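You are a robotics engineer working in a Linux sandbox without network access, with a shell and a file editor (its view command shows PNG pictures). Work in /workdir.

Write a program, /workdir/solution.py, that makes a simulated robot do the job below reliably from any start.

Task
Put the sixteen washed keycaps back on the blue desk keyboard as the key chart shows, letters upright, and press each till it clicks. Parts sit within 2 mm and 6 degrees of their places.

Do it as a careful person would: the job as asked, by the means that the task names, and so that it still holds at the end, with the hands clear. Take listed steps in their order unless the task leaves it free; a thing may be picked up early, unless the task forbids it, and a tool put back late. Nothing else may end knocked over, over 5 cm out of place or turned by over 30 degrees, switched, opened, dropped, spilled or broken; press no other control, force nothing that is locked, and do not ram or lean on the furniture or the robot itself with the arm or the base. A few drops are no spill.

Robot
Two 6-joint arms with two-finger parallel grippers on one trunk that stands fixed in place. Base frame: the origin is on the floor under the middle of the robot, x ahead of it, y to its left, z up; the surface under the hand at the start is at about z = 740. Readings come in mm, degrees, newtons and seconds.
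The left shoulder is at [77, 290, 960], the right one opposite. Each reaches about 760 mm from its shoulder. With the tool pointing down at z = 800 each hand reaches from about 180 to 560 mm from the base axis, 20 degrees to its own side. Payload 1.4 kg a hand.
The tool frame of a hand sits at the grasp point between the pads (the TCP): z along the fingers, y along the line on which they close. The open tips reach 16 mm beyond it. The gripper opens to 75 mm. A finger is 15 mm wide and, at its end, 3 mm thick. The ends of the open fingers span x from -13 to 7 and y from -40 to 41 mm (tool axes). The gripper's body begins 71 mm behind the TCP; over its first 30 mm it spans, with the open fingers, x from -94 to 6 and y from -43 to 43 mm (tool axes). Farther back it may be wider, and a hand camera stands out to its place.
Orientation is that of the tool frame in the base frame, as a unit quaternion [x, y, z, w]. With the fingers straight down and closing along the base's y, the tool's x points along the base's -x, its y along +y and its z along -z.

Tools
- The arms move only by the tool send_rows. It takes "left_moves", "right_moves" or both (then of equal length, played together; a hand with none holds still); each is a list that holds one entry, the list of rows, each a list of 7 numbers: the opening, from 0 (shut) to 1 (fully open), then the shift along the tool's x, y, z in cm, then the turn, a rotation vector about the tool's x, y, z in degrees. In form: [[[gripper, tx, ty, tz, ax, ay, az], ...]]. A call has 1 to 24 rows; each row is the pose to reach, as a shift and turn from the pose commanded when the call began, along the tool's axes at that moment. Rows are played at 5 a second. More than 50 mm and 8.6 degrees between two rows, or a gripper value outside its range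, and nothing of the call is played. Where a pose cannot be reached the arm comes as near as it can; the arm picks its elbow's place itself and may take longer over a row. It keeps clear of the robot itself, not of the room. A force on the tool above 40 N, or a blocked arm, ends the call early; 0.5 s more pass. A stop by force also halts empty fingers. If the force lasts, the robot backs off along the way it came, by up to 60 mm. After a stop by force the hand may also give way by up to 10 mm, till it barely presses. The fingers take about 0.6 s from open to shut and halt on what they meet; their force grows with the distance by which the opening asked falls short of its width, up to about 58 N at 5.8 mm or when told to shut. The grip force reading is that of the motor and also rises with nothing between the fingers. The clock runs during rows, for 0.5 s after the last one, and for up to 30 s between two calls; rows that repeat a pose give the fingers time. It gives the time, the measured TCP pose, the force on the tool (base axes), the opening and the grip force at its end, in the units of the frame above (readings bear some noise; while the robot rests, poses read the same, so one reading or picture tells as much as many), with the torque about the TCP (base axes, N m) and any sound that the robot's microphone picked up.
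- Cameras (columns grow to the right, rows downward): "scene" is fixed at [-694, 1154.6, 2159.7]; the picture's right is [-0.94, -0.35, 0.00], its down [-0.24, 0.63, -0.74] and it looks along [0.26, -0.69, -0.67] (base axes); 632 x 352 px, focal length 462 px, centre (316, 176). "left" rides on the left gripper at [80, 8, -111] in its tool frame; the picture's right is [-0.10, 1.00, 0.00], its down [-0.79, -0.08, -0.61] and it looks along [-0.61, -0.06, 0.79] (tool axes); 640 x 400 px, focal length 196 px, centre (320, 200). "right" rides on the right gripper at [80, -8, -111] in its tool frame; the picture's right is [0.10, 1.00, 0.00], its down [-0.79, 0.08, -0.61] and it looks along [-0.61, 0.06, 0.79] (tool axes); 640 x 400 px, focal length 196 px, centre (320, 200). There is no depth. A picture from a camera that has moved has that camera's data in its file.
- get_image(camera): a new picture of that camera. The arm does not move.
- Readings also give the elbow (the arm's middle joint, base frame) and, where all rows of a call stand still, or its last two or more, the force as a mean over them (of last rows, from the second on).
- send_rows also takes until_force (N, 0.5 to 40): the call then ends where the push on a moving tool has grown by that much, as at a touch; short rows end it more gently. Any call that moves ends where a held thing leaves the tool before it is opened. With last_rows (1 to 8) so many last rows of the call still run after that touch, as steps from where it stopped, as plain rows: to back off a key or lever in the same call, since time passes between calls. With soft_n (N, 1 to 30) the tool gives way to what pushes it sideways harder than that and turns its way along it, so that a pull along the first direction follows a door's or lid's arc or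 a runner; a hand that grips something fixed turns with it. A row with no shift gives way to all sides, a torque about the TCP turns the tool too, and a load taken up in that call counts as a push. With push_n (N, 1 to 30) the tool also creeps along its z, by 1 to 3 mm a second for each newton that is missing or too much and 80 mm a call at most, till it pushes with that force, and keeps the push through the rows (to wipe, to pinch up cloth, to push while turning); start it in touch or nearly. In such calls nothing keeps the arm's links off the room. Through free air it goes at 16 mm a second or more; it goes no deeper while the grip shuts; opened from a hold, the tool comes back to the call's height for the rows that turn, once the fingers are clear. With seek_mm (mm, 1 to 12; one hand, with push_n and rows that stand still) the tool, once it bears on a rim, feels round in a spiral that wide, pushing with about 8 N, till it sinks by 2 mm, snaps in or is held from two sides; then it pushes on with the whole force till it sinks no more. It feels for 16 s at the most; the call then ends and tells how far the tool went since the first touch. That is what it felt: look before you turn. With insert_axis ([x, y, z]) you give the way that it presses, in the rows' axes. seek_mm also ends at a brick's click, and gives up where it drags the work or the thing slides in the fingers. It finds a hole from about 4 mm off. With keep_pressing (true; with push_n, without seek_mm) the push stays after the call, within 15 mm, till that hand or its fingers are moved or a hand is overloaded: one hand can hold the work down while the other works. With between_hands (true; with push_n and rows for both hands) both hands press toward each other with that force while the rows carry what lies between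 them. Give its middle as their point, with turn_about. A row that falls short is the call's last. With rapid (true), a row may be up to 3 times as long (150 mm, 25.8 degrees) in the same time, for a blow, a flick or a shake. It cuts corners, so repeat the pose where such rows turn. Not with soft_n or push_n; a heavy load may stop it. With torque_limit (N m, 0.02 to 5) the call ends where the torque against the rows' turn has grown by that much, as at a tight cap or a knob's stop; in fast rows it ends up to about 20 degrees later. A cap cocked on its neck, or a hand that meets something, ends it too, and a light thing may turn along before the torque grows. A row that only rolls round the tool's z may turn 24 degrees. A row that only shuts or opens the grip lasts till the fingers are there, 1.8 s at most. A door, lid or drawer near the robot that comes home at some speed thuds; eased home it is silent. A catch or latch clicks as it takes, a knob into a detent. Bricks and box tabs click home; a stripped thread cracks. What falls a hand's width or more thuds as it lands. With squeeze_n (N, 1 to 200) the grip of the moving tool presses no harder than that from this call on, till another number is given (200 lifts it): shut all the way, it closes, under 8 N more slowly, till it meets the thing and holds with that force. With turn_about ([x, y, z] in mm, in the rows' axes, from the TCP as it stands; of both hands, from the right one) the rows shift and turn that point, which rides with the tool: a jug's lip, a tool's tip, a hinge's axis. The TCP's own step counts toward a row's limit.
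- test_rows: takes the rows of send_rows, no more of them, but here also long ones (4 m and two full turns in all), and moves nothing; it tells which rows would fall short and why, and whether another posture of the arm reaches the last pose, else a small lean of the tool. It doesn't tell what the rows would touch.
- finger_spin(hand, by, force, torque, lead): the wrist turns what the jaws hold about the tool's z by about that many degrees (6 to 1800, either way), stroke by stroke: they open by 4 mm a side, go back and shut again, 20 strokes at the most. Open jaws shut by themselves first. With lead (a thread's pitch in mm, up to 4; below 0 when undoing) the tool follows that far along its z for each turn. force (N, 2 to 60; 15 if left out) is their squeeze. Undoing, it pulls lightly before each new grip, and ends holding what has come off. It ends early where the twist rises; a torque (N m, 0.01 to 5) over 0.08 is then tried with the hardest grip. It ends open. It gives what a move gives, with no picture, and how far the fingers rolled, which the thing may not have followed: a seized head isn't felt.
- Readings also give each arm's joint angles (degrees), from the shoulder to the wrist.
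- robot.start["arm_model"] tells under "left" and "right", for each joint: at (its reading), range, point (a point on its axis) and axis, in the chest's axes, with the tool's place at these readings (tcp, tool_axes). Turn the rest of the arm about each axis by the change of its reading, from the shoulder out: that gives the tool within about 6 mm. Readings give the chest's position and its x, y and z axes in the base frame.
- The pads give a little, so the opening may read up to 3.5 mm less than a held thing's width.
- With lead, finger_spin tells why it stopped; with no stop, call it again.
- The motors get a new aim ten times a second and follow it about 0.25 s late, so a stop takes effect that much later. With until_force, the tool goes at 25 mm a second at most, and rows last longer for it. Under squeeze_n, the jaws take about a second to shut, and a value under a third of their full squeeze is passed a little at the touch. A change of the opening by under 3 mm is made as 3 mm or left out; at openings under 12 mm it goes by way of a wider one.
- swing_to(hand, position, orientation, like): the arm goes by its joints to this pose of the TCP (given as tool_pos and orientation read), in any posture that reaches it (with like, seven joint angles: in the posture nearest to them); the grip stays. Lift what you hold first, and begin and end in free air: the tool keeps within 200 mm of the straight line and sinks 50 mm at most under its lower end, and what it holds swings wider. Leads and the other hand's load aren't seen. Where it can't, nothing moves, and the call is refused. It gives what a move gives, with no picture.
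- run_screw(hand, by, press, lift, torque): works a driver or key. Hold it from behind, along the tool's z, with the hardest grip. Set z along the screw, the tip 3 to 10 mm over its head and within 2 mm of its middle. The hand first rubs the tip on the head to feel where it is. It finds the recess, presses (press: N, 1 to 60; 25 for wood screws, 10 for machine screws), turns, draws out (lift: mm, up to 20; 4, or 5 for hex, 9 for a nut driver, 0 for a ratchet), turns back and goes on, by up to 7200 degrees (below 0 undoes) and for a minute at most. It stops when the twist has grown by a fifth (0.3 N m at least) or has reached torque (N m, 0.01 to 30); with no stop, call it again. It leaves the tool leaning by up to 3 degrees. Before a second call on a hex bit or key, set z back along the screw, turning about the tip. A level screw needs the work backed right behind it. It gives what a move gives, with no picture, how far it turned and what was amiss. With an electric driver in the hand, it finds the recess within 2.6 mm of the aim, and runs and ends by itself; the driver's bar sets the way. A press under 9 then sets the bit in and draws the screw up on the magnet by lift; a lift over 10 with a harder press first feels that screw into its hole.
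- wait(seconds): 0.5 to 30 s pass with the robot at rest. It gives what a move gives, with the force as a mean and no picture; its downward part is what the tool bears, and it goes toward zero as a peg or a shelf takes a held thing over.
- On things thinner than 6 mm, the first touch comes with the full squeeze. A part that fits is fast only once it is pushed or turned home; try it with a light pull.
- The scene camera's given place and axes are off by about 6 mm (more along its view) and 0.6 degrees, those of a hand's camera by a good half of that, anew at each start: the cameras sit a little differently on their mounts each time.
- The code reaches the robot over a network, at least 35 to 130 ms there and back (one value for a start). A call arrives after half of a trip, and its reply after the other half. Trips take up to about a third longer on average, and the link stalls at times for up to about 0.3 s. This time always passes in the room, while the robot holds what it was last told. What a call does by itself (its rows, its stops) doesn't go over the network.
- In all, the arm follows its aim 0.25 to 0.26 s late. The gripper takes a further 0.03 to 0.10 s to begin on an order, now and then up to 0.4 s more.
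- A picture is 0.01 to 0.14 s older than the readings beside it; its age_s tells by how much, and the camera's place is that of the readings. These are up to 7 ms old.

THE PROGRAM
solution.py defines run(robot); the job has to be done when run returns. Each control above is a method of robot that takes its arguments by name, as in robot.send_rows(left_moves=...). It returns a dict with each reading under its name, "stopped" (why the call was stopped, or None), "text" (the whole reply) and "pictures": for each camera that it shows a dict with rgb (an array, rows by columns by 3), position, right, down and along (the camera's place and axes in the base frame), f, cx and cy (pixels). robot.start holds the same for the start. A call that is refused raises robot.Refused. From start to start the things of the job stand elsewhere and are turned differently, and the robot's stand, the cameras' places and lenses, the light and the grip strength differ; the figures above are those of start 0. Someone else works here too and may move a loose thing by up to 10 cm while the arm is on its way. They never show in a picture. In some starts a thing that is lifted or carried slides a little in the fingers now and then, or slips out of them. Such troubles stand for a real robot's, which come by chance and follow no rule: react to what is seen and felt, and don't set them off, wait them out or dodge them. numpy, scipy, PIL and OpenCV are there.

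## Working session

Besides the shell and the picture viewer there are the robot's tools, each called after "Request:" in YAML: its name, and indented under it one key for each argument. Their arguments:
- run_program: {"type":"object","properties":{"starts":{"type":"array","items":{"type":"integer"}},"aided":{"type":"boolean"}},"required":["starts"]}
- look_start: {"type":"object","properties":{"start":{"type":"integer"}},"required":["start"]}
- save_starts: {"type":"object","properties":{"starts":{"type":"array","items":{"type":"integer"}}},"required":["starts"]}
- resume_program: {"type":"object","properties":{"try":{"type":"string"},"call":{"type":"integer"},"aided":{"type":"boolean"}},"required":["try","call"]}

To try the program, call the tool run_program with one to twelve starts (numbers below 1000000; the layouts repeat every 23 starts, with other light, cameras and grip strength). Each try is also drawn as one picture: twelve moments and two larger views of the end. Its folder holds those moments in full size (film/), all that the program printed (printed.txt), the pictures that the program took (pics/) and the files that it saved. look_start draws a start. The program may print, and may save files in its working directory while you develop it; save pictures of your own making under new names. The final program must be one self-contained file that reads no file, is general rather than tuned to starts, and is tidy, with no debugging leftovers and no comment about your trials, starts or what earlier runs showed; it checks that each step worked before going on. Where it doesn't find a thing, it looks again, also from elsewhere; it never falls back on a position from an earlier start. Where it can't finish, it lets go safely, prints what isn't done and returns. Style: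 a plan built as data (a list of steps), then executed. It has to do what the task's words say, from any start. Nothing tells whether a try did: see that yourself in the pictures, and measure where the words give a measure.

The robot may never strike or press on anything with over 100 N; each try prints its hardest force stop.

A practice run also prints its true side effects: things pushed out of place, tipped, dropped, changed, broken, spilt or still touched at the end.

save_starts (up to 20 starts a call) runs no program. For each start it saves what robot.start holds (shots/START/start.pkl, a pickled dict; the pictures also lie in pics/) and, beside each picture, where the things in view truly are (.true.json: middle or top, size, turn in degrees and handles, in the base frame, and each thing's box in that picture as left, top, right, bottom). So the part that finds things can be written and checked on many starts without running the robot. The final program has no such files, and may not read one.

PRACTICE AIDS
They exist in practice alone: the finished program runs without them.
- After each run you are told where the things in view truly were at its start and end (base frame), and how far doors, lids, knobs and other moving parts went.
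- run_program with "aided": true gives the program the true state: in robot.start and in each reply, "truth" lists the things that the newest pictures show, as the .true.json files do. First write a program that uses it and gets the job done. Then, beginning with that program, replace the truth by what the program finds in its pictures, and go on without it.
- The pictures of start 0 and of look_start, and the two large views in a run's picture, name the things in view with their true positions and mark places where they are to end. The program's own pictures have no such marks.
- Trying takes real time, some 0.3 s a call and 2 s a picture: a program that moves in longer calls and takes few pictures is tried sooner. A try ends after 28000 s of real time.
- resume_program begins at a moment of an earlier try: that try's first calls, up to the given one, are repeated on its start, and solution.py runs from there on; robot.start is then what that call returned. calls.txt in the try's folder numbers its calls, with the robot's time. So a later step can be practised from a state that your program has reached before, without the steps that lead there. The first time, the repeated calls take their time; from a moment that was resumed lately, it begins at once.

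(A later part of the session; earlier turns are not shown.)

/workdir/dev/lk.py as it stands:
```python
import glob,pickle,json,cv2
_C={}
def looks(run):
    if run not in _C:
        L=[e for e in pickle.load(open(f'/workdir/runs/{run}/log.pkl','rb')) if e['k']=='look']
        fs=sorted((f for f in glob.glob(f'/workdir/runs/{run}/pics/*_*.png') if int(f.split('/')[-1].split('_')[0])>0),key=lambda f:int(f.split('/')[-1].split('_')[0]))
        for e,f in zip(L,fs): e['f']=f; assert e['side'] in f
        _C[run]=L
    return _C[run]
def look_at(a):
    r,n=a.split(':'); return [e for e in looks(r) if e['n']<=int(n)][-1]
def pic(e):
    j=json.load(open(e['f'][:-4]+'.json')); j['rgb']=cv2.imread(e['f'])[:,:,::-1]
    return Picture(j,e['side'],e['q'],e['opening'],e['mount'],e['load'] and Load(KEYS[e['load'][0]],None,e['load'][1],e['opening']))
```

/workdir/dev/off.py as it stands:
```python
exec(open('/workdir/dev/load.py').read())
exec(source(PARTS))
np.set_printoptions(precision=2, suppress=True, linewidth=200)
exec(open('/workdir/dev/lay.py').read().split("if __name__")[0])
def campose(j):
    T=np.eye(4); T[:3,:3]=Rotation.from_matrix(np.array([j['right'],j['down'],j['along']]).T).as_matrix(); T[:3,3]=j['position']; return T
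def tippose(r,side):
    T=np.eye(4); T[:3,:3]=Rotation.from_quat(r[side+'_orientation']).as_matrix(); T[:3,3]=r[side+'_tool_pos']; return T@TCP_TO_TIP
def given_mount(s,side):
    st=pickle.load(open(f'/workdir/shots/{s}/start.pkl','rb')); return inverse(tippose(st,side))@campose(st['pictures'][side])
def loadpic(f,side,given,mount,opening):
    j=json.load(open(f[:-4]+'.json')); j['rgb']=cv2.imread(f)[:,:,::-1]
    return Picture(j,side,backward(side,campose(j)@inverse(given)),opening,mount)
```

Request:
run_program:
  starts: [0,2,5,6,10,11,13,14]
  aided: true

```text
start 0: the program ran to its end; ended at 1375 s after 620 calls; force stops 0; side effects: none; picture: runs/038_start0/film.png
truly, at the start (base frame, mm): blue desk keyboard middle [335.0, 152.0, 753.0], turned -82.0 degrees; three keycap middle [349.0, -50.0, 745.0], turned 21.0 degrees; seven keycap middle [383.0, 368.0, 745.0], turned -117.0 degrees; back keycap middle [285.0, -187.0, 745.0], turned -177.0 degrees; tab keycap middle [500.0, -84.0, 745.0], turned 105.0 degrees; letter w keycap middle [374.0, -231.0, 745.0], turned -125.0 degrees; letter r keycap middle [471.0, 137.0, 745.0], turned -90.0 degrees; letter y keycap middle [537.0, 97.0, 745.0], turned -118.0 degrees; letter p keycap middle [562.0, -247.0, 745.0], turned -61.0 degrees; letter d keycap middle [579.0, 165.0, 745.0], turned -118.0 degrees; letter g keycap middle [437.0, -89.0, 745.0], turned -143.0 degrees; letter k keycap middle [477.0, 88.0, 745.0], turned -147.0 degrees; enter keycap middle [502.0, -137.0, 745.0], turned 167.0 degrees; letter c keycap middle [503.0, 13.0, 745.0], turned 1.0 degrees; letter b keycap middle [498.0, 192.0, 745.0], turned 15.0 degrees; letter m keycap middle [632.0, 7.0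, 745.0], turned -170.0 degrees
truly, at the end (base frame, mm): blue desk keyboard middle [334.0, 152.0, 753.0], turned -82.0 degrees; three keycap middle [362.0, 232.0, 761.0], turned -82.0 degrees; seven keycap middle [372.0, 157.0, 761.0], turned -83.0 degrees; back keycap middle [388.0, 34.0, 761.0], turned -82.0 degrees; tab keycap middle [336.0, 282.0, 761.0], turned -82.0 degrees; letter w keycap middle [342.0, 239.0, 761.0], turned -82.0 degrees; letter r keycap middle [347.0, 201.0, 761.0], turned -82.0 degrees; letter y keycap middle [352.0, 164.0, 761.0], turned -82.0 degrees; letter p keycap middle [362.0, 88.0, 761.0], turned -83.0 degrees; letter d keycap middle [326.0, 213.0, 761.0], turned -82.0 degrees; letter g keycap middle [331.0, 175.0, 761.0], turned -82.0 degrees; letter k keycap middle [339.0, 119.0, 761.0], turned -82.0 degrees; enter keycap middle [350.0, 31.0, 761.0], turned -82.0 degrees; letter c keycap middle [308.0, 201.0, 761.0], turned -82.0 degrees; letter b keycap middle [313.0, 163.0, 761.0], turned -82.0 degrees; letter m keycap middle [319.0, 126.0, 761.0], turned -82.0 degrees
not done: []

start 2: the program ran to its end; ended at 1501 s after 663 calls; force stops 0; side effects: none; picture: runs/038_start2/film.png
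truly, at the start (base frame, mm): blue desk keyboard middle [410.0, -110.0, 753.0], turned 94.0 degrees; three keycap middle [201.0, -88.0, 745.0], turned 113.0 degrees; seven keycap middle [579.0, 68.0, 745.0], turned 126.0 degrees; back keycap middle [383.0, -403.0, 745.0], turned 6.0 degrees; tab keycap middle [567.0, 142.0, 745.0], turned 66.0 degrees; letter w keycap middle [573.0, -350.0, 745.0], turned 137.0 degrees; letter r keycap middle [236.0, 10.0, 745.0], turned 83.0 degrees; letter y keycap middle [373.0, 161.0, 745.0], turned -143.0 degrees; letter p keycap middle [580.0, -221.0, 745.0], turned 39.0 degrees; letter d keycap middle [259.0, 158.0, 745.0], turned 99.0 degrees; letter g keycap middle [625.0, -145.0, 745.0], turned 15.0 degrees; letter k keycap middle [628.0, -68.0, 745.0], turned -105.0 degrees; enter keycap middle [336.0, 97.0, 745.0], turned -7.0 degrees; letter c keycap middle [569.0, 21.0, 745.0], turned 81.0 degrees; letter b keycap middle [405.0, -351.0, 745.0], turned 173.0 degrees; letter m keycap middle [518.0, 194.0, 745.0], turned -177.0 degrees
truly, at the end (base frame, mm): blue desk keyboard middle [403.0, -111.0, 753.0], turned 92.0 degrees; three keycap middle [367.0, -188.0, 761.0], turned 91.0 degrees; seven keycap middle [365.0, -112.0, 761.0], turned 92.0 degrees; back keycap middle [361.0, 12.0, 761.0], turned 91.0 degrees; tab keycap middle [388.0, -240.0, 761.0], turned 91.0 degrees; letter w keycap middle [387.0, -197.0, 761.0], turned 91.0 degrees; letter r keycap middle [385.0, -159.0, 761.0], turned 92.0 degrees; letter y keycap middle [384.0, -121.0, 761.0], turned 92.0 degrees; letter p keycap middle [382.0, -44.0, 761.0], turned 91.0 degrees; letter d keycap middle [405.0, -172.0, 761.0], turned 91.0 degrees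; letter g keycap middle [404.0, -134.0, 761.0], turned 92.0 degrees; letter k keycap middle [402.0, -77.0, 761.0], turned 91.0 degrees; enter keycap middle [400.0, 11.0, 761.0], turned 92.0 degrees; letter c keycap middle [424.0, -162.0, 761.0], turned 91.0 degrees; letter b keycap middle [423.0, -124.0, 761.0], turned 92.0 degrees; letter m keycap middle [421.0, -86.0, 761.0], turned 92.0 degrees
not done: []

start 5: the program ran to its end; ended at 1706 s after 749 calls; force stops 0; side effects: none; picture: runs/038_start5/film.png
truly, at the start (base frame, mm): blue desk keyboard middle [472.0, 100.0, 753.0], turned -90.0 degrees; three keycap middle [367.0, -40.0, 745.0], turned -137.0 degrees; seven keycap middle [302.0, 229.0, 745.0], turned -77.0 degrees; back keycap middle [273.0, 45.0, 745.0], turned 131.0 degrees; tab keycap middle [622.0, 37.0, 745.0], turned -158.0 degrees; letter w keycap middle [549.0, 18.0, 745.0], turned -95.0 degrees; letter r keycap middle [572.0, 223.0, 745.0], turned -122.0 degrees; letter y keycap middle [456.0, 301.0, 745.0], turned 69.0 degrees; letter p keycap middle [566.0, -43.0, 745.0], turned -10.0 degrees; letter d keycap middle [377.0, 81.0, 745.0], turned -116.0 degrees; letter g keycap middle [399.0, -102.0, 745.0], turned -130.0 degrees; enter keycap middle [279.0, 110.0, 745.0], turned 142.0 degrees; letter c keycap middle [672.0, 88.0, 745.0], turned 100.0 degrees; letter b keycap middle [469.0, -105.0, 745.0], turned -131.0 degrees; letter m keycap middle [342.0, 126.0, 745.0], turned 22.0 degrees; space bar middle [580.0, 349.0, 745.0], turned 149.0 degrees
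truly, at the end (base frame, mm): blue desk keyboard middle [471.0, 100.0, 753.0], turned -90.0 degrees; three keycap middle [509.0, 176.0, 761.0], turned -89.0 degrees; seven keycap middle [509.0, 100.0, 761.0], turned -90.0 degrees; back keycap middle [510.0, -24.0, 761.0], turned -90.0 degrees; tab keycap middle [490.0, 229.0, 761.0], turned -90.0 degrees; letter w keycap middle [490.0, 186.0, 761.0], turned -90.0 degrees; letter r keycap middle [490.0, 148.0, 761.0], turned -90.0 degrees; letter y keycap middle [490.0, 110.0, 761.0], turned -89.0 degrees; letter p keycap middle [491.0, 33.0, 761.0], turned -90.0 degrees; letter d keycap middle [471.0, 162.0, 761.0], turned -89.0 degrees; letter g keycap middle [471.0, 124.0, 761.0], turned -90.0 degrees; letter k keycap middle [471.0, 67.0, 761.0], turned -91.0 degrees; enter keycap middle [472.0, -21.0, 761.0], turned -90.0 degrees; letter c keycap middle [452.0, 152.0, 761.0], turned -89.0 degrees; letter b keycap middle [452.0, 114.0, 761.0], turned -90.0 degrees; letter m keycap middle [452.0, 76.0, 761.0], turned -90.0 degrees
not done: []

start 6: the program ran to its end; ended at 2460 s after 1022 calls; force stops 0; side effects: none; picture: runs/038_start6/film.png
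truly, at the start (base frame, mm): blue desk keyboard middle [464.0, 42.0, 753.0], turned -94.0 degrees; three keycap middle [441.0, -322.0, 745.0], turned 115.0 degrees; seven keycap middle [227.0, 196.0, 745.0], turned -39.0 degrees; back keycap middle [560.0, -324.0, 745.0], turned 107.0 degrees; tab keycap middle [556.0, -93.0, 745.0], turned -78.0 degrees; letter w keycap middle [565.0, -200.0, 745.0], turned -147.0 degrees; letter r keycap middle [667.0, 158.0, 745.0], turned -78.0 degrees; letter y keycap middle [629.0, 324.0, 745.0], turned 159.0 degrees; letter p keycap middle [565.0, -145.0, 745.0], turned 76.0 degrees; letter d keycap middle [256.0, 79.0, 745.0], turned 100.0 degrees; letter g keycap middle [457.0, -182.0, 745.0], turned 17.0 degrees; letter k keycap middle [503.0, -326.0, 745.0], turned 58.0 degrees; enter keycap middle [356.0, 67.0, 745.0], turned 114.0 degrees; letter c keycap middle [589.0, 170.0, 745.0], turned 52.0 degrees; letter b keycap middle [340.0, -18.0, 745.0], turned -49.0 degrees; letter m keycap middle [564.0, 101.0, 745.0], turned 144.0 degrees
truly, at the end (base frame, mm): blue desk keyboard middle [464.0, 43.0, 753.0], turned -93.0 degrees; three keycap middle [506.0, 116.0, 761.0], turned -94.0 degrees; seven keycap middle [502.0, 40.0, 761.0], turned -93.0 degrees; back keycap middle [494.0, -83.0, 761.0], turned -93.0 degrees; tab keycap middle [490.0, 170.0, 761.0], turned -94.0 degrees; letter w keycap middle [488.0, 127.0, 761.0], turned -95.0 degrees; letter r keycap middle [485.0, 89.0, 761.0], turned -94.0 degrees; letter y keycap middle [483.0, 51.0, 761.0], turned -94.0 degrees; letter p keycap middle [479.0, -25.0, 761.0], turned -94.0 degrees; letter d keycap middle [467.0, 104.0, 761.0], turned -94.0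 degrees; letter g keycap middle [465.0, 66.0, 761.0], turned -94.0 degrees; letter k keycap middle [462.0, 9.0, 761.0], turned -93.0 degrees; enter keycap middle [456.0, -79.0, 761.0], turned -94.0 degrees; letter c keycap middle [448.0, 96.0, 761.0], turned -94.0 degrees; letter b keycap middle [445.0, 58.0, 761.0], turned -93.0 degrees; letter m keycap middle [443.0, 20.0, 761.0], turned -93.0 degrees
not done: []

start 10: the program ran to its end; ended at 1780 s after 769 calls; force stops 0; side effects: none; picture: runs/038_start10/film.png
truly, at the start (base frame, mm): blue desk keyboard middle [513.0, -263.0, 753.0], turned -6.0 degrees; three keycap middle [490.0, 71.0, 745.0], turned -82.0 degrees; seven keycap middle [289.0, 35.0, 745.0], turned -180.0 degrees; back keycap middle [318.0, -267.0, 745.0], turned -23.0 degrees; tab keycap middle [481.0, 131.0, 745.0], turned -149.0 degrees; letter w keycap middle [654.0, 22.0, 745.0], turned 51.0 degrees; letter r keycap middle [416.0, 146.0, 745.0], turned -87.0 degrees; letter y keycap middle [445.0, 44.0, 745.0], turned 162.0 degrees; letter p keycap middle [443.0, -79.0, 745.0], turned -122.0 degrees; letter d keycap middle [344.0, 279.0, 745.0], turned -22.0 degrees; letter g keycap middle [536.0, -24.0, 745.0], turned 57.0 degrees; letter k keycap middle [283.0, -87.0, 745.0], turned 24.0 degrees; enter keycap middle [550.0, -128.0, 745.0], turned 109.0 degrees; letter c keycap middle [398.0, 256.0, 745.0], turned -17.0 degrees; letter b keycap middle [361.0, 10.0, 745.0], turned 154.0 degrees; letter m keycap middle [420.0, -23.0, 745.0], turned -66.0 degrees
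truly, at the end (base frame, mm): blue desk keyboard middle [513.0, -263.0, 753.0], turned -6.0 degrees; three keycap middle [441.0, -217.0, 761.0], turned -7.0 degrees; seven keycap middle [517.0, -225.0, 761.0], turned -6.0 degrees; back keycap middle [640.0, -238.0, 761.0], turned -6.0 degrees; tab keycap middle [387.0, -230.0, 761.0], turned -6.0 degrees; letter w keycap middle [430.0, -235.0, 761.0], turned -6.0 degrees; letter r keycap middle [468.0, -239.0, 761.0], turned -6.0 degrees; letter y keycap middle [505.0, -243.0, 761.0], turned -6.0 degrees; letter p keycap middle [581.0, -251.0, 761.0], turned -6.0 degrees; letter d keycap middle [451.0, -256.0, 761.0], turned -6.0 degrees; letter g keycap middle [489.0, -260.0, 761.0], turned -6.0 degrees; letter k keycap middle [546.0, -266.0, 761.0], turned -7.0 degrees; enter keycap middle [634.0, -275.0, 761.0], turned -6.0 degrees; letter c keycap middle [459.0, -276.0, 761.0], turned -6.0 degrees; letter b keycap middle [497.0, -280.0, 761.0], turned -6.0 degrees; letter m keycap middle [535.0, -284.0, 761.0], turned -9.0 degrees
not done: []

start 11: the program ran to its end; ended at 2120 s after 893 calls; force stops 0; side effects: none; picture: runs/038_start11/film.png
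truly, at the start (base frame, mm): blue desk keyboard middle [383.0, 46.0, 753.0], turned -3.0 degrees; three keycap middle [480.0, -247.0, 745.0], turned -170.0 degrees; seven keycap middle [611.0, -21.0, 745.0], turned 42.0 degrees; back keycap middle [535.0, -251.0, 745.0], turned -50.0 degrees; tab keycap middle [332.0, -319.0, 745.0], turned -78.0 degrees; letter w keycap middle [343.0, -77.0, 745.0], turned 40.0 degrees; letter r keycap middle [422.0, 233.0, 745.0], turned 5.0 degrees; letter y keycap middle [621.0, -177.0, 745.0], turned -74.0 degrees; letter p keycap middle [564.0, -102.0, 745.0], turned 21.0 degrees; letter d keycap middle [531.0, -46.0, 745.0], turned 70.0 degrees; letter g keycap middle [436.0, -403.0, 745.0], turned 130.0 degrees; letter k keycap middle [517.0, -203.0, 745.0], turned -77.0 degrees; enter keycap middle [461.0, 163.0, 745.0], turned -126.0 degrees; letter c keycap middle [393.0, 155.0, 745.0], turned 12.0 degrees; letter b keycap middle [287.0, -117.0, 745.0], turned 94.0 degrees; letter m keycap middle [485.0, -106.0, 745.0], turned 160.0 degrees
truly, at the end (base frame, mm): blue desk keyboard middle [383.0, 46.0, 753.0], turned -3.0 degrees; three keycap middle [309.0, 88.0, 761.0], turned -3.0 degrees; seven keycap middle [385.0, 84.0, 761.0], turned -3.0 degrees; back keycap middle [508.0, 78.0, 761.0], turned -3.0 degrees; tab keycap middle [255.0, 71.0, 761.0], turned -3.0 degrees; letter w keycap middle [298.0, 69.0, 761.0], turned -3.0 degrees; letter r keycap middle [336.0, 67.0, 761.0], turned -3.0 degrees; letter y keycap middle [374.0, 65.0, 761.0], turned -8.0 degrees; letter p keycap middle [450.0, 62.0, 761.0], turned -3.0 degrees; letter d keycap middle [321.0, 49.0, 761.0], turned -4.0 degrees; letter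 g keycap middle [359.0, 47.0, 761.0], turned -3.0 degrees; letter k keycap middle [416.0, 44.0, 761.0], turned -3.0 degrees; enter keycap middle [504.0, 40.0, 761.0], turned -3.0 degrees; letter c keycap middle [330.0, 30.0, 761.0], turned -2.0 degrees; letter b keycap middle [368.0, 28.0, 761.0], turned -3.0 degrees; letter m keycap middle [406.0, 26.0, 761.0], turned -3.0 degrees
not done: []

start 13: the program ran to its end; ended at 1528 s after 656 calls; force stops 0; side effects: none; picture: runs/038_start13/film.png
truly, at the start (base frame, mm): blue desk keyboard middle [356.0, 92.0, 753.0], turned -91.0 degrees; three keycap middle [552.0, 159.0, 745.0], turned -51.0 degrees; seven keycap middle [454.0, 318.0, 745.0], turned 121.0 degrees; back keycap middle [259.0, -204.0, 745.0], turned 130.0 degrees; tab keycap middle [433.0, -168.0, 745.0], turned -63.0 degrees; letter w keycap middle [476.0, -100.0, 745.0], turned 86.0 degrees; letter r keycap middle [592.0, 396.0, 745.0], turned -49.0 degrees; letter y keycap middle [605.0, 353.0, 745.0], turned -111.0 degrees; letter p keycap middle [649.0, 106.0, 745.0], turned -47.0 degrees; letter d keycap middle [504.0, 143.0, 745.0], turned 99.0 degrees; letter g keycap middle [538.0, 72.0, 745.0], turned 46.0 degrees; letter k keycap middle [615.0, 21.0, 745.0], turned -116.0 degrees; enter keycap middle [502.0, 272.0, 745.0], turned -175.0 degrees; letter c keycap middle [436.0, -106.0, 745.0], turned 139.0 degrees; letter b keycap middle [452.0, -36.0, 745.0], turned 34.0 degrees; letter m keycap middle [456.0, 67.0, 745.0], turned 121.0 degrees
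truly, at the end (base frame, mm): blue desk keyboard middle [354.0, 93.0, 753.0], turned -90.0 degrees; three keycap middle [392.0, 169.0, 761.0], turned -91.0 degrees; seven keycap middle [392.0, 93.0, 761.0], turned -91.0 degrees; back keycap middle [391.0, -31.0, 761.0], turned -91.0 degrees; tab keycap middle [373.0, 222.0, 761.0], turned -91.0 degrees; letter w keycap middle [373.0, 179.0, 761.0], turned -91.0 degrees; letter r keycap middle [373.0, 141.0, 761.0], turned -91.0 degrees; letter y keycap middle [373.0, 103.0, 761.0], turned -90.0 degrees; letter p keycap middle [372.0, 26.0, 761.0], turned -91.0 degrees; letter d keycap middle [354.0, 155.0, 761.0], turned -91.0 degrees; letter g keycap middle [354.0, 117.0, 761.0], turned -91.0 degrees; letter k keycap middle [353.0, 60.0, 761.0], turned -90.0 degrees; enter keycap middle [353.0, -28.0, 761.0], turned -91.0 degrees; letter c keycap middle [335.0, 146.0, 761.0], turned -91.0 degrees; letter b keycap middle [335.0, 108.0, 761.0], turned -90.0 degrees; letter m keycap middle [334.0, 69.0, 761.0], turned -91.0 degrees
not done: []

start 14: the program ran to its end; ended at 1436 s after 637 calls; force stops 0; side effects: none; picture: runs/038_start14/film.png
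truly, at the start (base frame, mm): blue desk keyboard middle [423.0, 103.0, 753.0], turned -88.0 degrees; three keycap middle [632.0, -157.0, 745.0], turned 72.0 degrees; seven keycap middle [306.0, 37.0, 745.0], turned -34.0 degrees; back keycap middle [549.0, -71.0, 745.0], turned 87.0 degrees; tab keycap middle [218.0, 6.0, 745.0], turned -109.0 degrees; letter w keycap middle [593.0, 163.0, 745.0], turned -49.0 degrees; letter r keycap middle [480.0, 381.0, 745.0], turned 4.0 degrees; letter y keycap middle [523.0, 333.0, 745.0], turned 34.0 degrees; letter p keycap middle [353.0, -180.0, 745.0], turned 52.0 degrees; letter d keycap middle [572.0, 204.0, 745.0], turned 163.0 degrees; letter g keycap middle [409.0, -189.0, 745.0], turned -151.0 degrees; letter k keycap middle [556.0, -1.0, 745.0], turned -169.0 degrees; enter keycap middle [246.0, 370.0, 745.0], turned -112.0 degrees; letter c keycap middle [427.0, 293.0, 745.0], turned 113.0 degrees; letter b keycap middle [304.0, 149.0, 745.0], turned 65.0 degrees; letter m keycap middle [303.0, 353.0, 745.0], turned 105.0 degrees
truly, at the end (base frame, mm): blue desk keyboard middle [423.0, 103.0, 753.0], turned -88.0 degrees; three keycap middle [459.0, 180.0, 761.0], turned -88.0 degrees; seven keycap middle [461.0, 104.0, 761.0], turned -90.0 degrees; back keycap middle [465.0, -20.0, 761.0], turned -89.0 degrees; tab keycap middle [439.0, 232.0, 761.0], turned -89.0 degrees; letter w keycap middle [440.0, 189.0, 761.0], turned -89.0 degrees; letter r keycap middle [441.0, 151.0, 761.0], turned -89.0 degrees; letter y keycap middle [442.0, 113.0, 761.0], turned -89.0 degrees; letter p keycap middle [444.0, 37.0, 761.0], turned -89.0 degrees; letter d keycap middle [421.0, 165.0, 761.0], turned -89.0 degrees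; letter g keycap middle [423.0, 127.0, 761.0], turned -89.0 degrees; letter k keycap middle [424.0, 69.0, 761.0], turned -89.0 degrees; enter keycap middle [427.0, -19.0, 761.0], turned -88.0 degrees; letter c keycap middle [403.0, 155.0, 761.0], turned -89.0 degrees; letter b keycap middle [404.0, 116.0, 761.0], turned -88.0 degrees; letter m keycap middle [405.0, 78.0, 761.0], turned -88.0 degrees
not done: []
```

```bash
cd /workdir && python3 dev/sum.py $(cd runs; ls -d 038_*) | cut -c1-260; grep -c STUCK runs/038_*/out.txt; ls runs/038_start11 runs/038_start11/film; cat /tmp/a2.py | head -30
```

```text
===== 038_start0 [620 1375s] done real 1096 missing []
Back@118: r12>ins>sight OK
D@248: l20>ins(the arm could not go there@273)>put l12>ins OK
inspect@610: | plain 14
===== 038_start10 [769 1780s] done real 1430 missing []
M@231: r12>ins(SLIP@247)>press v1 OK
3@264: r-12(stopped in row 1 (right hand): the held @276) r20>ins OK
Enter@469: r27(ROOM@473) r20>put r27>ins OK
W@522: l47s14(gone) v3 r47s-14(AWAY@556) v1 l47s14(AWAY@574) v1 r47s-14>put r-12>ins OK
inspect@755: | plain 12
===== 038_start11 [893 2120s] done real 1619 missing []
W@168: r12>ins(the arm could not go there@193)>put r20(ROOM@206) r12>ins(the arm could not go there@229)>put l20>ins OK
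Y@295: r27>ins(SLIP@325)>press v1 OK
D@375: r20>ins(the arm could not go there@400)>put l-12>ins(SLIP@427)>press v1 OK
3@592: r-12>ins(the arm could not go there@615)>put l-12>ins OK
Space@656:>drag>drag v2 l12>ins OK
inspect@875: | plain 11
===== 038_start13 [656 1528s] done real 1291 missing []
D@197: l-12(ROOM@201) l20>put l-12>ins OK
Space@399:>drag>drag v2 r20>ins OK
inspect@646: | plain 14
===== 038_start14 [637 1436s] done real 1110 missing []
Back@364: r27>put r12>ins>sight OK
Enter@422: l12>put r12>ins>sight OK
inspect@627: | plain 14
===== 038_start2 [663 1501s] done real 1244 missing []
Tab@387: l27>put r12>ins OK(stopped in row 14 (right hand): the held@450)
K@484: r43s14(AWAY@500) v2 r38s-14>put r-12>ins OK
inspect@650: | plain 14
===== 038_start5 [749 1706s] done real 1324 missing []
Enter@169: r12>ins>sight(KBD@187)>put v2 l20>ins OK
K@627: r47s14>put l12>ins OK
C@676: l43s-14>put l12>ins OK
inspect@738: | plain 13
===== 038_start6 [1022 2460s] done real 1964 missing []
Back@81: r20(stopped in row 1 (right hand): the held @92)
Enter@93: l12>put r12>ins>sight OK
Back@397: r20>ins(SLIP@411) v1 r47t180>put v1 r-12t102>put v1 r47t102>put v1 r12>put r20>ins OK
7@914: l-20>put(SLIP@927) v1 l-12>ins(SLIP@942) v1 l38t102>put v1 l27>ins OK
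inspect@1011: | plain 13
runs/038_start0/out.txt:0
runs/038_start10/out.txt:0
runs/038_start11/out.txt:0
runs/038_start13/out.txt:0
runs/038_start14/out.txt:0
runs/038_start2/out.txt:1
runs/038_start5/out.txt:0
runs/038_start6/out.txt:0
runs/038_start11:
calls.txt
film
film.png
log.pkl
out.txt
pics
printed.txt
scene.pkl
solution.py

runs/038_start11/film:
00_0s.png
01_50s.png
02_94s.png
03_194s.png
04_310s.png
05_489s.png
06_676s.png
07_836s.png
08_1034s.png
09_1428s.png
10_1764s.png
11_2120s.png
exec(open('/workdir/dev/off.py').read()); exec(open('/workdir/dev/lk.py').read())
import re
for r in sys.argv[1:]:
    L=[e for e in looks(r) if 'keyboard' in e['truth']]
    out=[]
    for a,b in zip(L,L[1:]):
        ta,tb=a['truth']['keyboard'],b['truth']['keyboard']
        d=length(np.array(ta['centre'][:2])-tb['centre'][:2]); dy=(tb['yaw']-ta['yaw']+180)%360-180
        if d>1.5 or abs(dy)>1.1:
            ld=a['load']
            out.append('%d-%d %s%s %.0fmm %.0fdeg'%(a['n'],b['n'],a['step'],'' if not ld else '(%s p%d)'%('row' if abs(ld[1][1,0])>.7 else 'col',math.degrees(math.asin(ld[1][0,2]))),d,dy))
    print(r,len(L),'; '.join(out))
```

```bash
cd /workdir && awk '/== seat Y/,/== seat P/' runs/038_start11/out.txt | cut -c1-200 | tail -32
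```

```text
[299 637s]     see Y 4 True tip change [-0.49 -0.29 -0.34] 0.71 deg
[301 644s]     settle True [-0.38 -0.62 -0.02] droop [-1.84  0.04 -3.01]
[302 644s]     see Y 4 True tip change [-0.02 -0.14 -0.36] 0.39 deg
[308 665s]     settle False [1.86 0.03 2.2 ] droop [-1.63 -0.02 -2.19]
[309 665s]     see Y 4 True tip change [0.11 0.29 0.49] 0.14 deg
[315 686s]     settle True [-0.36  0.04 -0.33] droop [-1.14 -0.53 -2.12]
[316 686s]     see Y 4 True tip change [ 0.01 -0.07 -0.22] 0.01 deg
[318 690s]     feel h 8.69 est 8.16
[318 690s]     grip 13.7 [-0.01  0.47 -1.39  0.3   0.04  0.  ]
[319 692s]   insert
[321 696s]     load [0. 0.] 13.7
[321 696s]     see keyboard 40 True tip change [ 1.96 -1.21 -1.67] 0.27 deg
[322 700s]     settle True [-0.32 -0.82  0.23] droop [-1.25 -0.82 -2.04]
[323 700s]     load [0. 0.] 13.7
[323 700s]     see keyboard 41 True tip change [0.13 0.8  1.34] 0.10 deg
[325 706s]    ! ['stopped in row 7 (right hand): the held thing left the tool; the commanded pose is now the measured one']
[325 706s]   X push_home Trouble it slipped from the fingers
[331 718s]     see keyboard 35 True tip change [-0.42  1.54  0.25] 0.32 deg
[331 718s]  view left [362.  56. 840.] -39 True lying 11 unread 16 ([374.0, 66.0, 762.0], -8.0, 0, [756.0, 767.0])
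[331 718s]   move 0.5 press left p12 s0 w18 stem
[332 724s]   press
[334 726s]     see keyboard 19 True tip change [-1.8  -1.42 -0.8 ] 0.32 deg
[337 736s]     settle False [ 2.37  0.57 -0.25] droop [ 2.62  4.65 -5.13]
[338 736s]     see keyboard 17 True tip change [0.98 0.43 0.55] 0.13 deg
[339 740s]     settle True [-0.24  0.64 -1.03] droop [ 2.53  4.87 -5.49]
[340 740s]     see keyboard 20 True tip change [0.42 0.41 0.08] 0.12 deg
[341 744s]     settle True [ 0.32  0.14 -0.34] droop [ 2.65  4.92 -5.61]
[342 747s]     push 6 off [-1.85  0.89  0.6 ] F [1.2, -1.6, 7.0] open 0.0 False
[343 751s]    ! ['heard: snap']
[343 751s]     push 12 off [-1.37  1.95 -0.82] F [-0.1, -0.6, 12.1] open 0.0 True
[344 754s]   OK Y
[345 755s] == seat P 3.5
```

```bash
cd /workdir && cat dev/sh.sh; bash dev/sh.sh 038_start11 180 232 230 "see " | cut -c1-260
```

```text
#!/bin/bash
awk -v a=$2 -v b=$3 '{n=substr($1,2)+0; if(n>=a&&n<=b) print}' /workdir/runs/$1/out.txt | grep -v "${5:-see }" | sed -E 's/ +/ /g; s/ [0-9]+s\]/]/; s/droop.*//' | cut -c1-${4:-150}
[182] feel h 7.81 est 7.92
[182] grip 14.1 [ 0.59 -0.08 -0.51 -0.5 -0.19 -0. ]
[183] insert
[185] load [ 0.7 -0. ] 14.1
[187] settle True [0.08 0.24 1.5 ] 
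[188] load [-0.01 0. ] 14.1
[189] settle True [-0.38 -0.33 -0.71] 
[190] load [-0.01 0. ] 14.1
[191] settle True [-0.81 -0.38 0.96] 
[192] push 6 off [-1.2 -0.23 -0.06] F [1.0, 3.7, 6.7] open 14.1 False
[193] ! ["right hand out of reach, approached as far as the arm can: row 1 (row 1: the arm would meet the robot's body; short by 11.0 mm and 2.0 degrees)"]
[193] X push_home Trouble the arm could not go there
[194] set down [270. -60. 740.] 68
[195] anchor True
[198] settle True [-1.1 -1.66 0.48] 
[199] settle True [-0.39 -0.02 0.7 ] 
[203] move 2.2 insert right p20 s0 w18 stem
[203] pick W right p20 s0 w18 [270. -60. 740.] 68 tilt 0
[206] X hover_over Trouble there is no longer room for the hand
[206] move 2.5 insert right p12 s0 w18 stem
[206] pick W right p12 s0 w18 [270. -60. 740.] 68 tilt 0
[210] settle True [ 0.57 -0.16 1.37] 
[212] settle True [ 0.07 -0.99 -0.67] 
[215] feel h 6.27 est 6.47
[215] grip 14.8 [ 1.13 -0.01 1.03 -0.11 -0.19 -0. ]
[216] insert
[218] load [-0.88 0. ] 14.4
[220] settle True [-0.14 0.18 0.32] 
[221] load [ 0. -0.] 14.4
[224] settle False [-0.71 0.64 -0.88] 
[225] load [-0.02 0. ] 14.4
[226] settle True [ 0.19 -0.25 1.26] 
[227] push 6 off [-0.93 -1.03 1.2 ] F [0.8, 1.8, 7.2] open 14.1 False
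[228] ! ["right hand out of reach, approached as far as the arm can: row 1 (row 1: the arm would meet the robot's body; short by 14.0 mm and 2.0 degrees)"]
[228] push 12 off [-1.26 -1.11 0.63] F [1.5, 2.7, 8.4] open 14.1 False
[229] ! ["right hand out of reach, approached as far as the arm can: row 1 (row 1: the arm would meet the robot's body; short by 20.0 mm and 3.0 degrees)"]
[229] X push_home Trouble the arm could not go there
[230] set down [330. -60. 740.] 69
[231] anchor True
```

```bash
cd /workdir && grep -h "out of reach" runs/038_*/out.txt | sed 's/^[^!]*! //' | cut -c1-200 | sed 's/[0-9]\+/N/g' | sort | uniq -c | sort -rn | head; bash dev/sh.sh 038_start2 438 462 230 "see " | cut -c1-230; python3 /tmp/a2.py $(cd runs; ls -d 038_*)
```

```text
      6 ["right hand out of reach, approached as far as the arm can: row N (row N: the arm would meet the robot's body; short by N.N mm and N.N degrees)"]
      3 ["left hand out of reach, approached as far as the arm can: row N (row N: the arm would meet the robot's body; short by N.N mm and N.N degrees)"]
[440] settle False [ 4. -0.07 3.75] 
[441] push 6 off [2.71 0.36 5.57] F [0.9, 1.1, 15.8] open 14.6 False
[442] ! ['heard: snap']
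[442] push 12 off [-1.19 -0.45 -4.44] F [1.5, 0.7, 14.6] open 15.0 True
[443] OK Tab
[444] release 15.0 -> 15.9 
[449] release 17.1 -> 15.2 STUCK
[450] ! ['stopped in row 14 (right hand): the held thing left the tool; the commanded pose is now the measured one']
[450] X release Trouble stopped in row 14 (right hand): the held thing left the tool; the commanded pose is now the measured one
[451] == seat G inf
[451] move 4.1 insert right p33 s0 w18 stem
[451] pick G right p33 s0 w18 [ 619. -144. 740.] 17 tilt 0
[459] settle True [-0.02 1.17 0.72] 
038_start0 140 
038_start10 164 
038_start11 186 
038_start13 140 186-201 Y(row p-26) 2mm 1deg
038_start14 144 
038_start2 140 436-454 Tab(col p-12) 7mm -2deg
038_start5 169 
038_start6 215 
```

```bash
cd /workdir && bash dev/sh.sh 038_start10 270 284 200 | cut -c1-200; echo; bash dev/sh.sh 038_start6 86 96 200; echo;  bash dev/sh.sh 038_start10 522 600 170 "see \|settle"
```

```text
[274] settle True [-0.71 0.18 0.43] 
[276] ! ['stopped in row 1 (right hand): the held thing left the tool; the commanded pose is now the measured one']
[276] X grip Trouble stopped in row 1 (right hand): the held thing left the tool; the commanded pose is now the measured one
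[277] move 2.1 insert right p20 s0 w18 stem
[277] pick 3 right p20 s0 w18 [482. 16. 740.] -84 tilt 0
[278] anchor True
[283] settle True [-0.56 -1.65 0.47] 

[86] settle True [-0.53 0.58 0.63] 
[90] settle True [ 0.1 -1.1 0.31] 
[92] ! ['stopped in row 1 (right hand): the held thing left the tool; the commanded pose is now the measured one']
[92] X grip Trouble stopped in row 1 (right hand): the held thing left the tool; the commanded pose is now the measured one
[93] move 3.9 insert right p20 s0 w18 stem
[93] == seat Enter 3.5
[93] move 3.2 carry left p12 s0 w18 ([300.0, 30.0, 740.0], 0)
[94] anchor True
[95] pick Enter left p12 s0 w18 [352. 65. 740.] 112 tilt 0

[522] == seat W inf
[522] move 8.1 carry left p47 s14 w18 ([420.0, -120.0, 740.0], 0)
[523] pick W left p47 s14 w18 [651. 16. 740.] 49 tilt 0
[527] X hover_over Trouble it is not where it was
[531] view left [500. 215. 820.] 75 False lying 3 unread 11 
[535] view right [ 457. -115. 820.] 111 True lying 3 unread 11 ([654.0, 22.0, 745.0], 51.0, 0, [740.0, 751.0])
[539] view left [460. 187. 880.] 70 False lying 4 unread 9 ([654.0, 22.0, 745.0], 51.0, 0, [740.0, 751.0])
[539] move 8.8 carry right p47 s-14 w18 ([480.0, -150.0, 740.0], 0)
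[540] pick W right p47 s-14 w18 [651. 16. 740.] 49 tilt 0
[554] grip 0.0 None
[556] X pick Trouble it got away from the fingers
[562] view left [460. 187. 880.] 70 False lying 4 unread 9 ([655.0, 22.0, 745.0], 47.0, 0, [740.0, 751.0])
[562] move 10.2 carry left p47 s14 w18 ([420.0, -120.0, 740.0], 0)
[562] pick W left p47 s14 w18 [651. 16. 740.] 49 tilt 0
[572] grip 0.0 None
[574] X pick Trouble it got away from the fingers
[579] view left [460. 187. 880.] 70 False lying 4 unread 10 ([655.0, 22.0, 745.0], 49.0, 0, [740.0, 751.0])
[579] move 10.9 carry right p47 s-14 w18 ([420.0, -150.0, 740.0], 0)
[580] pick W right p47 s-14 w18 [651. 16. 740.] 49 tilt 0
[590] grip 16.6 [0. 0. 0. 0. 0. 0.]
[591] set down [ 420. -150. 740.] -41
[598] move 0.5 insert right p-12 s0 w18 stem
[598] pick W right p-12 s0 w18 [ 420. -150. 740.] -41 tilt 0
```

```bash
cd /workdir && cat src/p2_vision.py
```

```text
# ---------------------------------------------------------------- pictures

# A finger's end and a generous hull of the whole finger, in the tip's axes with y from its pad.
FINGER_END = np.array([(5, 0, 0), (5, 2.6, 0), (-6, 0, 0), (-6, 2.6, 0),
                       (5, 0, -20), (5, 6.3, -20), (-20, 0, -20), (-20, 6.3, -20)], float)
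FINGER_HULL = np.r_[FINGER_END, box((5, -70), (0, 32), (-75,))]
GRIPPER_IN_PICTURE = np.array([(220, 272), (440, 255), (448, 345), (410, 400), (245, 400), (220, 350)])
CAP_FACES = ((4, 5, 6, 7), (0, 1, 5, 4), (1, 2, 6, 5), (2, 3, 7, 6), (3, 0, 4, 7), (3, 2, 1, 0))


def cover(corners, pixels, blur):
    """How much of each pixel the convex hull of the corners covers."""
    a = corners[cv2.convexHull(corners.astype(np.float32), returnPoints=False)[:, 0]]
    edges = np.roll(a, -1, 0) - a
    normals = np.c_[-edges[:, 1], edges[:, 0]] / np.maximum(np.linalg.norm(edges, axis=1), 1e-9)[:, None]
    return ndtr((pixels @ normals.T - (a * normals).sum(1)) / blur).prod(1)


class Picture:
    """A hand camera's picture with the posture, the opening and the load at which it was taken."""

    def __init__(self, data, side, q, opening, mount, load=None):
        self.side, self.q, self.opening, self.mount, self.load = side, q, opening, mount, load
        self.f, self.centre = data["f"], np.array([data["cx"], data["cy"]]) - 0.5
        self.rgb = np.asarray(data["rgb"], np.float32)
        self.grey = cv2.cvtColor(self.rgb, cv2.COLOR_RGB2GRAY)
        red, cyan = self.rgb[..., 0], self.rgb[..., 1:].mean(2)
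        table = (red < 0.7 * cyan) & (cyan > 25)
        table_red = np.median(red[table] / cyan[table]) if table.any() else 0.45
        self.table_level = float(np.median(cyan[table])) if table.any() else 70.0
        self.warmth = red - np.float32(table_red) * cyan  # nil on the table, in light or shade

    def warm(self):
        """A mask of the pixels that are not of the table's colour."""
        return (cv2.GaussianBlur(self.warmth, (0, 0), 0.8) > 0.17 * self.table_level).astype(np.uint8)

    def project(self, T, points):
        """The pixels of points given in a frame whose pose in the camera's frame is T."""
        p = apply(T, points)
        return p[..., :2] / np.maximum(p[..., 2:], 1.0) * self.f + self.centre

    def homography(self, T):
        """From x, y in the frame T to pixels."""
        K = np.array([[self.f, 0, self.centre[0]], [0, self.f, self.centre[1]], [0, 0, 1]])
        return K @ T[:3, [0, 1, 3]]

    def on_plane(self, T, pixels):
        """Where pixels lie in the x, y plane of the frame T."""
        p = np.c_[pixels, np.ones(len(pixels))] @ np.linalg.inv(self.homography(T)).T
        return p[:, :2] / np.maximum(p[:, 2:], 1e-6)

    def rectify(self, image, T, half, scale):
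        """The x, y plane of the frame T as seen from above, to `half` from its origin."""
        w, h = (2 * round(extent * scale) + 1 for extent in half)
        grid = np.array([[1, 0, (1 - w) / 2], [0, -1, (h - 1) / 2], [0, 0, scale]])
        return cv2.warpPerspective(image, self.homography(T) @ grid, (w, h),
                                   flags=cv2.INTER_CUBIC | cv2.WARP_INVERSE_MAP)

    def sharpness(self, T):
        """Pixels a millimetre at the origin of T, in the direction in which there are fewest."""
        p = self.project(T, [(0, 0, 0), (1, 0, 0), (0, 1, 0)])
        return np.linalg.svd(p[1:] - p[0], compute_uv=False)[1] if T[2, 3] > 20 else 0.0

    def shows(self, T, mask, sharpness):
        """Whether the origin of T lies within the mask and is at least this sharp."""
        u, v = self.project(T, (0, 0, 0)).round().astype(int)
        return 0 <= u < mask.shape[1] and 0 <= v < mask.shape[0] and mask[v, u] and self.sharpness(T) >= sharpness

    def finger(self, shape, sign, mount=None):
        points = (shape + (0, self.opening / 2, 0)) * (1, sign, 1)
        return self.project(inverse(self.mount if mount is None else mount), points)

    def outline(self, T, corners):
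        """A mask of the convex hull of these corners."""
        mask = np.zeros(self.grey.shape, np.uint8)
        if apply(T, corners)[:, 2].max() > 20:
            hull = cv2.convexHull(np.clip(self.project(T, corners) * 8, -1e6, 1e6).round().astype(np.int32))
            cv2.fillConvexPoly(mask, hull, 1, shift=3)
        return mask

    def open_view(self, margin=2):
        """A mask of the pixels that the hand and its load do not hide."""
        hand = np.zeros(self.grey.shape, np.uint8)
        if self.load:
            hand = grow(self.outline(inverse(self.mount) @ self.load.pose, cap_corners(self.load.key, 2)), 4)
        cv2.fillConvexPoly(hand, GRIPPER_IN_PICTURE, 1)
        for shape, sign in itertools.product((FINGER_END, FINGER_HULL[4:]), (1, -1)):
            cv2.fillConvexPoly(hand, cv2.convexHull(self.finger(shape, sign).round().astype(np.int32)), 1)
        hand[[0, -1], :] = hand[:, [0, -1]] = 1
        return 1 - grow(hand, margin)


def grow(mask, pixels):
    return cv2.dilate(mask, cv2.getStructuringElement(cv2.MORPH_ELLIPSE, (2 * pixels + 1,) * 2))


def pixels_of(mask):
    v, u = np.nonzero(mask)
    return np.c_[u, v]


def fit_mount(pictures):
    """The camera's pose at the tip, from the fingers' outlines against the table, or None."""
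    def misfit(picture, sign, pixels, values, mount, blur):
        finger = cover(picture.finger(FINGER_END, sign, mount), pixels, blur)
        layers = np.c_[finger, (1 - finger)[:, None] * np.c_[np.ones(len(pixels)), pixels - pixels.mean(0)]]
        return (values - layers @ np.linalg.lstsq(layers, values, rcond=None)[0]) / 0.05

    def window(picture, sign, mount):
        u, v = picture.finger(FINGER_END, sign, mount)[:2].mean(0).round().astype(int)
        red, cyan = picture.rgb[..., 0], picture.rgb[..., 1:].mean(2)
        grey = np.median(cyan[330:390, 290:350]) / np.median(red[330:390, 290:350])
        pixels = box(range(u - 12, u + 13), range(v - 8, v + 15), (0,))[:, :2].astype(int)
        values = (cyan - grey * red)[pixels[:, 1], pixels[:, 0]]  # nil on the grey fingers
        return picture, sign, pixels, values / max(np.percentile(values, 70), 5.0)

    mount = pictures[0].mount
    fingers = list(itertools.product(pictures, (1, -1)))
    for blur, worst in ((3.0, math.inf), (1.4, 0.3), (1.4, 0.25)):
        windows = [window(picture, sign, mount) for picture, sign in fingers]
        x, _ = robust_fit(lambda x: np.concatenate([misfit(*w, shift(*x) @ mount, blur) for w in windows]), [5] * 3)
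        mount = shift(*x) @ mount
        fingers = [w[:2] for w in windows if np.log1p((misfit(*w, mount, 1.4) / 2) ** 2).mean() < worst]
        places = [sign * picture.opening / 2 for picture, sign in fingers]
        if len(places) < 4 or np.ptp(places) < 55:
            return None
    return mount


# ---------------------------------------------------------------- seeing the keyboard

def keyboard_guesses(picture, camera, missing):
    """Poses at which a rough drawing of the keyboard matches the picture, best first."""
    scale, half = 0.25, (480, 480)
    drawing = np.zeros((141, 329), np.float32)
    drawing[16:125, 15:314] = 0.15
    for key in KEYS.values():
        if key.name not in missing:
            u, v = round(164 + key.x), round(70 - key.y)
            drawing[v - 8:v + 9, u - int(key.half) + 1:u + int(key.half)] = 0.4 if key.colour == "grey" else 1.0
    drawing = cv2.resize(cv2.GaussianBlur(drawing, (0, 0), 4), None, fx=scale, fy=scale, interpolation=cv2.INTER_AREA)
    warmth = cv2.GaussianBlur(picture.warmth * picture.open_view(), (0, 0), 1.5) / picture.table_level
    found = []
    for yaw in range(0, 360, 4):
        frame = level(400, 0, KEY_TOPS, yaw)
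        view = picture.rectify(warmth, inverse(camera) @ frame, half, scale)
        noise = np.float32(np.indices(view.shape).sum(0) % 2 * 0.1)  # keeps blank regions from matching
        _, score, _, (u, v) = cv2.minMaxLoc(cv2.matchTemplate(view + noise, drawing, cv2.TM_CCOEFF_NORMED))
        x, y = (np.array([u, v]) + (np.array(drawing.shape) - view.shape)[::-1] / 2) / scale
        found.append((score, frame @ shift(x, -y)))
    guesses = []
    for score, T in sorted(found, key=lambda f: -f[0]):
        if score > 0.45 and all(length(between(T, other)) > 25 for other in guesses):
            guesses.append(T)
    return guesses[:4]


def detail(image):
    """An image at the sheet's scale without its slow changes of light, and without its rim."""
    return (image - cv2.GaussianBlur(image, (0, 0), 1.5 * SHEET_SCALE, borderType=cv2.BORDER_REPLICATE))[2:-2, 2:-2]


def find_legend(picture, top, key, reach):
    """How well the key's legend matches within `reach` of the middle of the frame `top`, and where."""
    half = np.array(key.legend.shape[::-1]) // 2 / SHEET_SCALE + reach
    view = picture.rectify(picture.grey, top, half, SHEET_SCALE)
    legend = -key.legend if key.colour == "cream" else key.legend
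    in_shade = detail(np.log(np.maximum(view, 0) + 8)), detail(legend)
    scores = max((cv2.matchTemplate(*pair, cv2.TM_CCOEFF_NORMED) for pair in ((view, legend), in_shade)), key=np.max)
    _, best, _, (u, v) = cv2.minMaxLoc(scores)
    if not (0 < u < scores.shape[1] - 1 and 0 < v < scores.shape[0] - 1):
        return 0.0, np.zeros(2)

    def peak(a, b, c):
        return (a - c) / min(2 * (a - 2 * b + c), -1e-6)

    x = u + peak(*scores[v, u - 1:u + 2]) - (scores.shape[1] - 1) / 2
    y = v + peak(*scores[v - 1:v + 2, u]) - (scores.shape[0] - 1) / 2
    return best, np.array([x, -y]) / SHEET_SCALE


def locate_keyboard(picture, T, missing, reach):
    """Match the keys' legends near the keyboard's pose T in the camera's frame.

    Gives the keys' middles and their pixels, or None.
    """
    visible = picture.open_view(8)
    for reach, slack in ((reach, 0.25 * reach), (3.5, 0.8), (2.0, 0.5)):
        points, found, tried = [], [], 0
        for key in KEYS.values():
            top = T @ shift(key.x, key.y)
            if key.legend is None or key.name in missing or not picture.shows(top, visible, 0.55):
                continue
            score, offset = find_legend(picture, top, key, reach)
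            tried += 1
            if score > 0.7:
                points.append((key.x, key.y, 0))
                found.append((key.x + offset[0], key.y + offset[1], 0))
        if len(points) < 3:
            return None
        points, found = np.array(points), np.array(found)
        model = cv2.estimateAffine2D if len(points) > 7 else cv2.estimateAffinePartial2D
        agree = model(points[:, :2].copy(), found[:, :2].copy(), ransacReprojThreshold=slack)[1].ravel() > 0
        if agree.sum() < max(3, 0.3 * len(points)):
            return None
        points, pixels = points[agree], picture.project(T, found[agree])
        x, _ = robust_fit(lambda x: (picture.project(T @ nudge(x), points) - pixels).ravel() / 0.25, [20] * 3 + [3] * 3)
        T = T @ nudge(x)
    good = np.linalg.norm(picture.project(T, points) - pixels, axis=1) < 0.6
    return (points[good], pixels[good]) if good.sum() >= max(3, 0.65 * tried) else None


# ---------------------------------------------------------------- seeing the caps

def cap_layers(picture, key, T, pixels, legend):
    """What share of each pixel the background, each visible face and the print of a cap have."""
    corners, eye = cap_corners(key, 0.1), inverse(T)[:3, 3]
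    uv = picture.project(T, corners)
    faces = np.zeros((len(pixels), 8))
    for i, face in enumerate(CAP_FACES):
        a, b, c = corners[list(face[:3])]
        if np.cross(b - a, c - b) @ (eye - a) > 0:
            faces[:, i] = cover(uv[list(face)], pixels, 0.9)
    whole = cover(uv, pixels, 0.9)
    faces *= (whole / np.maximum(faces.sum(1), 1e-9))[:, None]
    if eye[2] > CAP_HEIGHT and key.legend is not None:
        x, y = picture.on_plane(T @ shift(z=CAP_HEIGHT), pixels).T * SHEET_SCALE
        if legend:
            h, w = key.legend.shape
            faces[:, 6] = map_coordinates(key.legend, [(h - 1) / 2 - y, (w - 1) / 2 + x], order=1)
        else:
            faces[:, 6] = ndtr(key.half - 5.5 - np.abs(x) / SHEET_SCALE) * ndtr(3.5 - np.abs(y) / SHEET_SCALE)
    elif eye[2] < 0:
        faces[:, 6] = cover(picture.project(T, cap_corners(key, -1.3)[:4]), pixels, 0.9)
    faces[:, 7] = 1 - whole
    return faces


def fit_cap(picture, key, T, mask, freedom, legend=True, rounds=8):
    """Fit a cap's shape to the masked pixels, from its pose T in the camera's frame: cost and pose.

    Each row of `freedom` is a shift and turn in the cap's axes by which it may well differ from T.
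    """
    pixels = pixels_of(mask)
    if len(pixels) < 20:
        return math.inf, T
    values = picture.warmth[pixels[:, 1], pixels[:, 0]].astype(float)
    brightest = max(np.percentile(values, 90), 10.0)
    values /= brightest
    usual = np.array([1, 0.6, 0.6, 0.6, 0.6, 0.6, 0, 0])
    trust = np.diag([0.5, 2, 2, 2, 2, 2, 0.1, 300])
    noise = math.hypot(0.06, 2.5 / brightest)
    spread = np.linalg.norm(freedom, axis=1)
    ways = np.asarray(freedom) / spread[:, None]

    def residuals(x):
        layers = cap_layers(picture, key, T @ nudge(x @ ways), pixels, legend)
        shades = np.linalg.solve(layers.T @ layers + trust, layers.T @ values + trust @ usual)
        return (values - layers @ shades) / noise

    x, cost = robust_fit(residuals, spread, rounds)
    return cost, T @ nudge(x @ ways)


def read_cap(picture, T, keys):
    """Which of these keys an upright cap is and how it is turned: (score, key, pose), best first."""
    readings = []
    for key in keys:
        for yaw in range(0, 360, 90 if key.half < 10 else 180):
            pose = T @ turn("z", yaw)
            readings.append((find_legend(picture, pose @ shift(z=CAP_HEIGHT), key, 1.3)[0], key, pose))
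    return sorted(readings, key=lambda r: -r[0])



def hollowness(picture, key, T):
    """By what share the middle of a cap's base is darker than its rim."""
    def warmth(inset):
        corners = cap_corners(key, -inset)[:4]
        ring = np.linspace(corners, np.roll(corners, 1, 0), 8).reshape(-1, 3)
        return map_coordinates(picture.warmth, picture.project(T, ring).T[::-1], order=1)

    return 1 - np.median(warmth(4.5)) / max(np.percentile(warmth(0.8), 35), 1.0)
```

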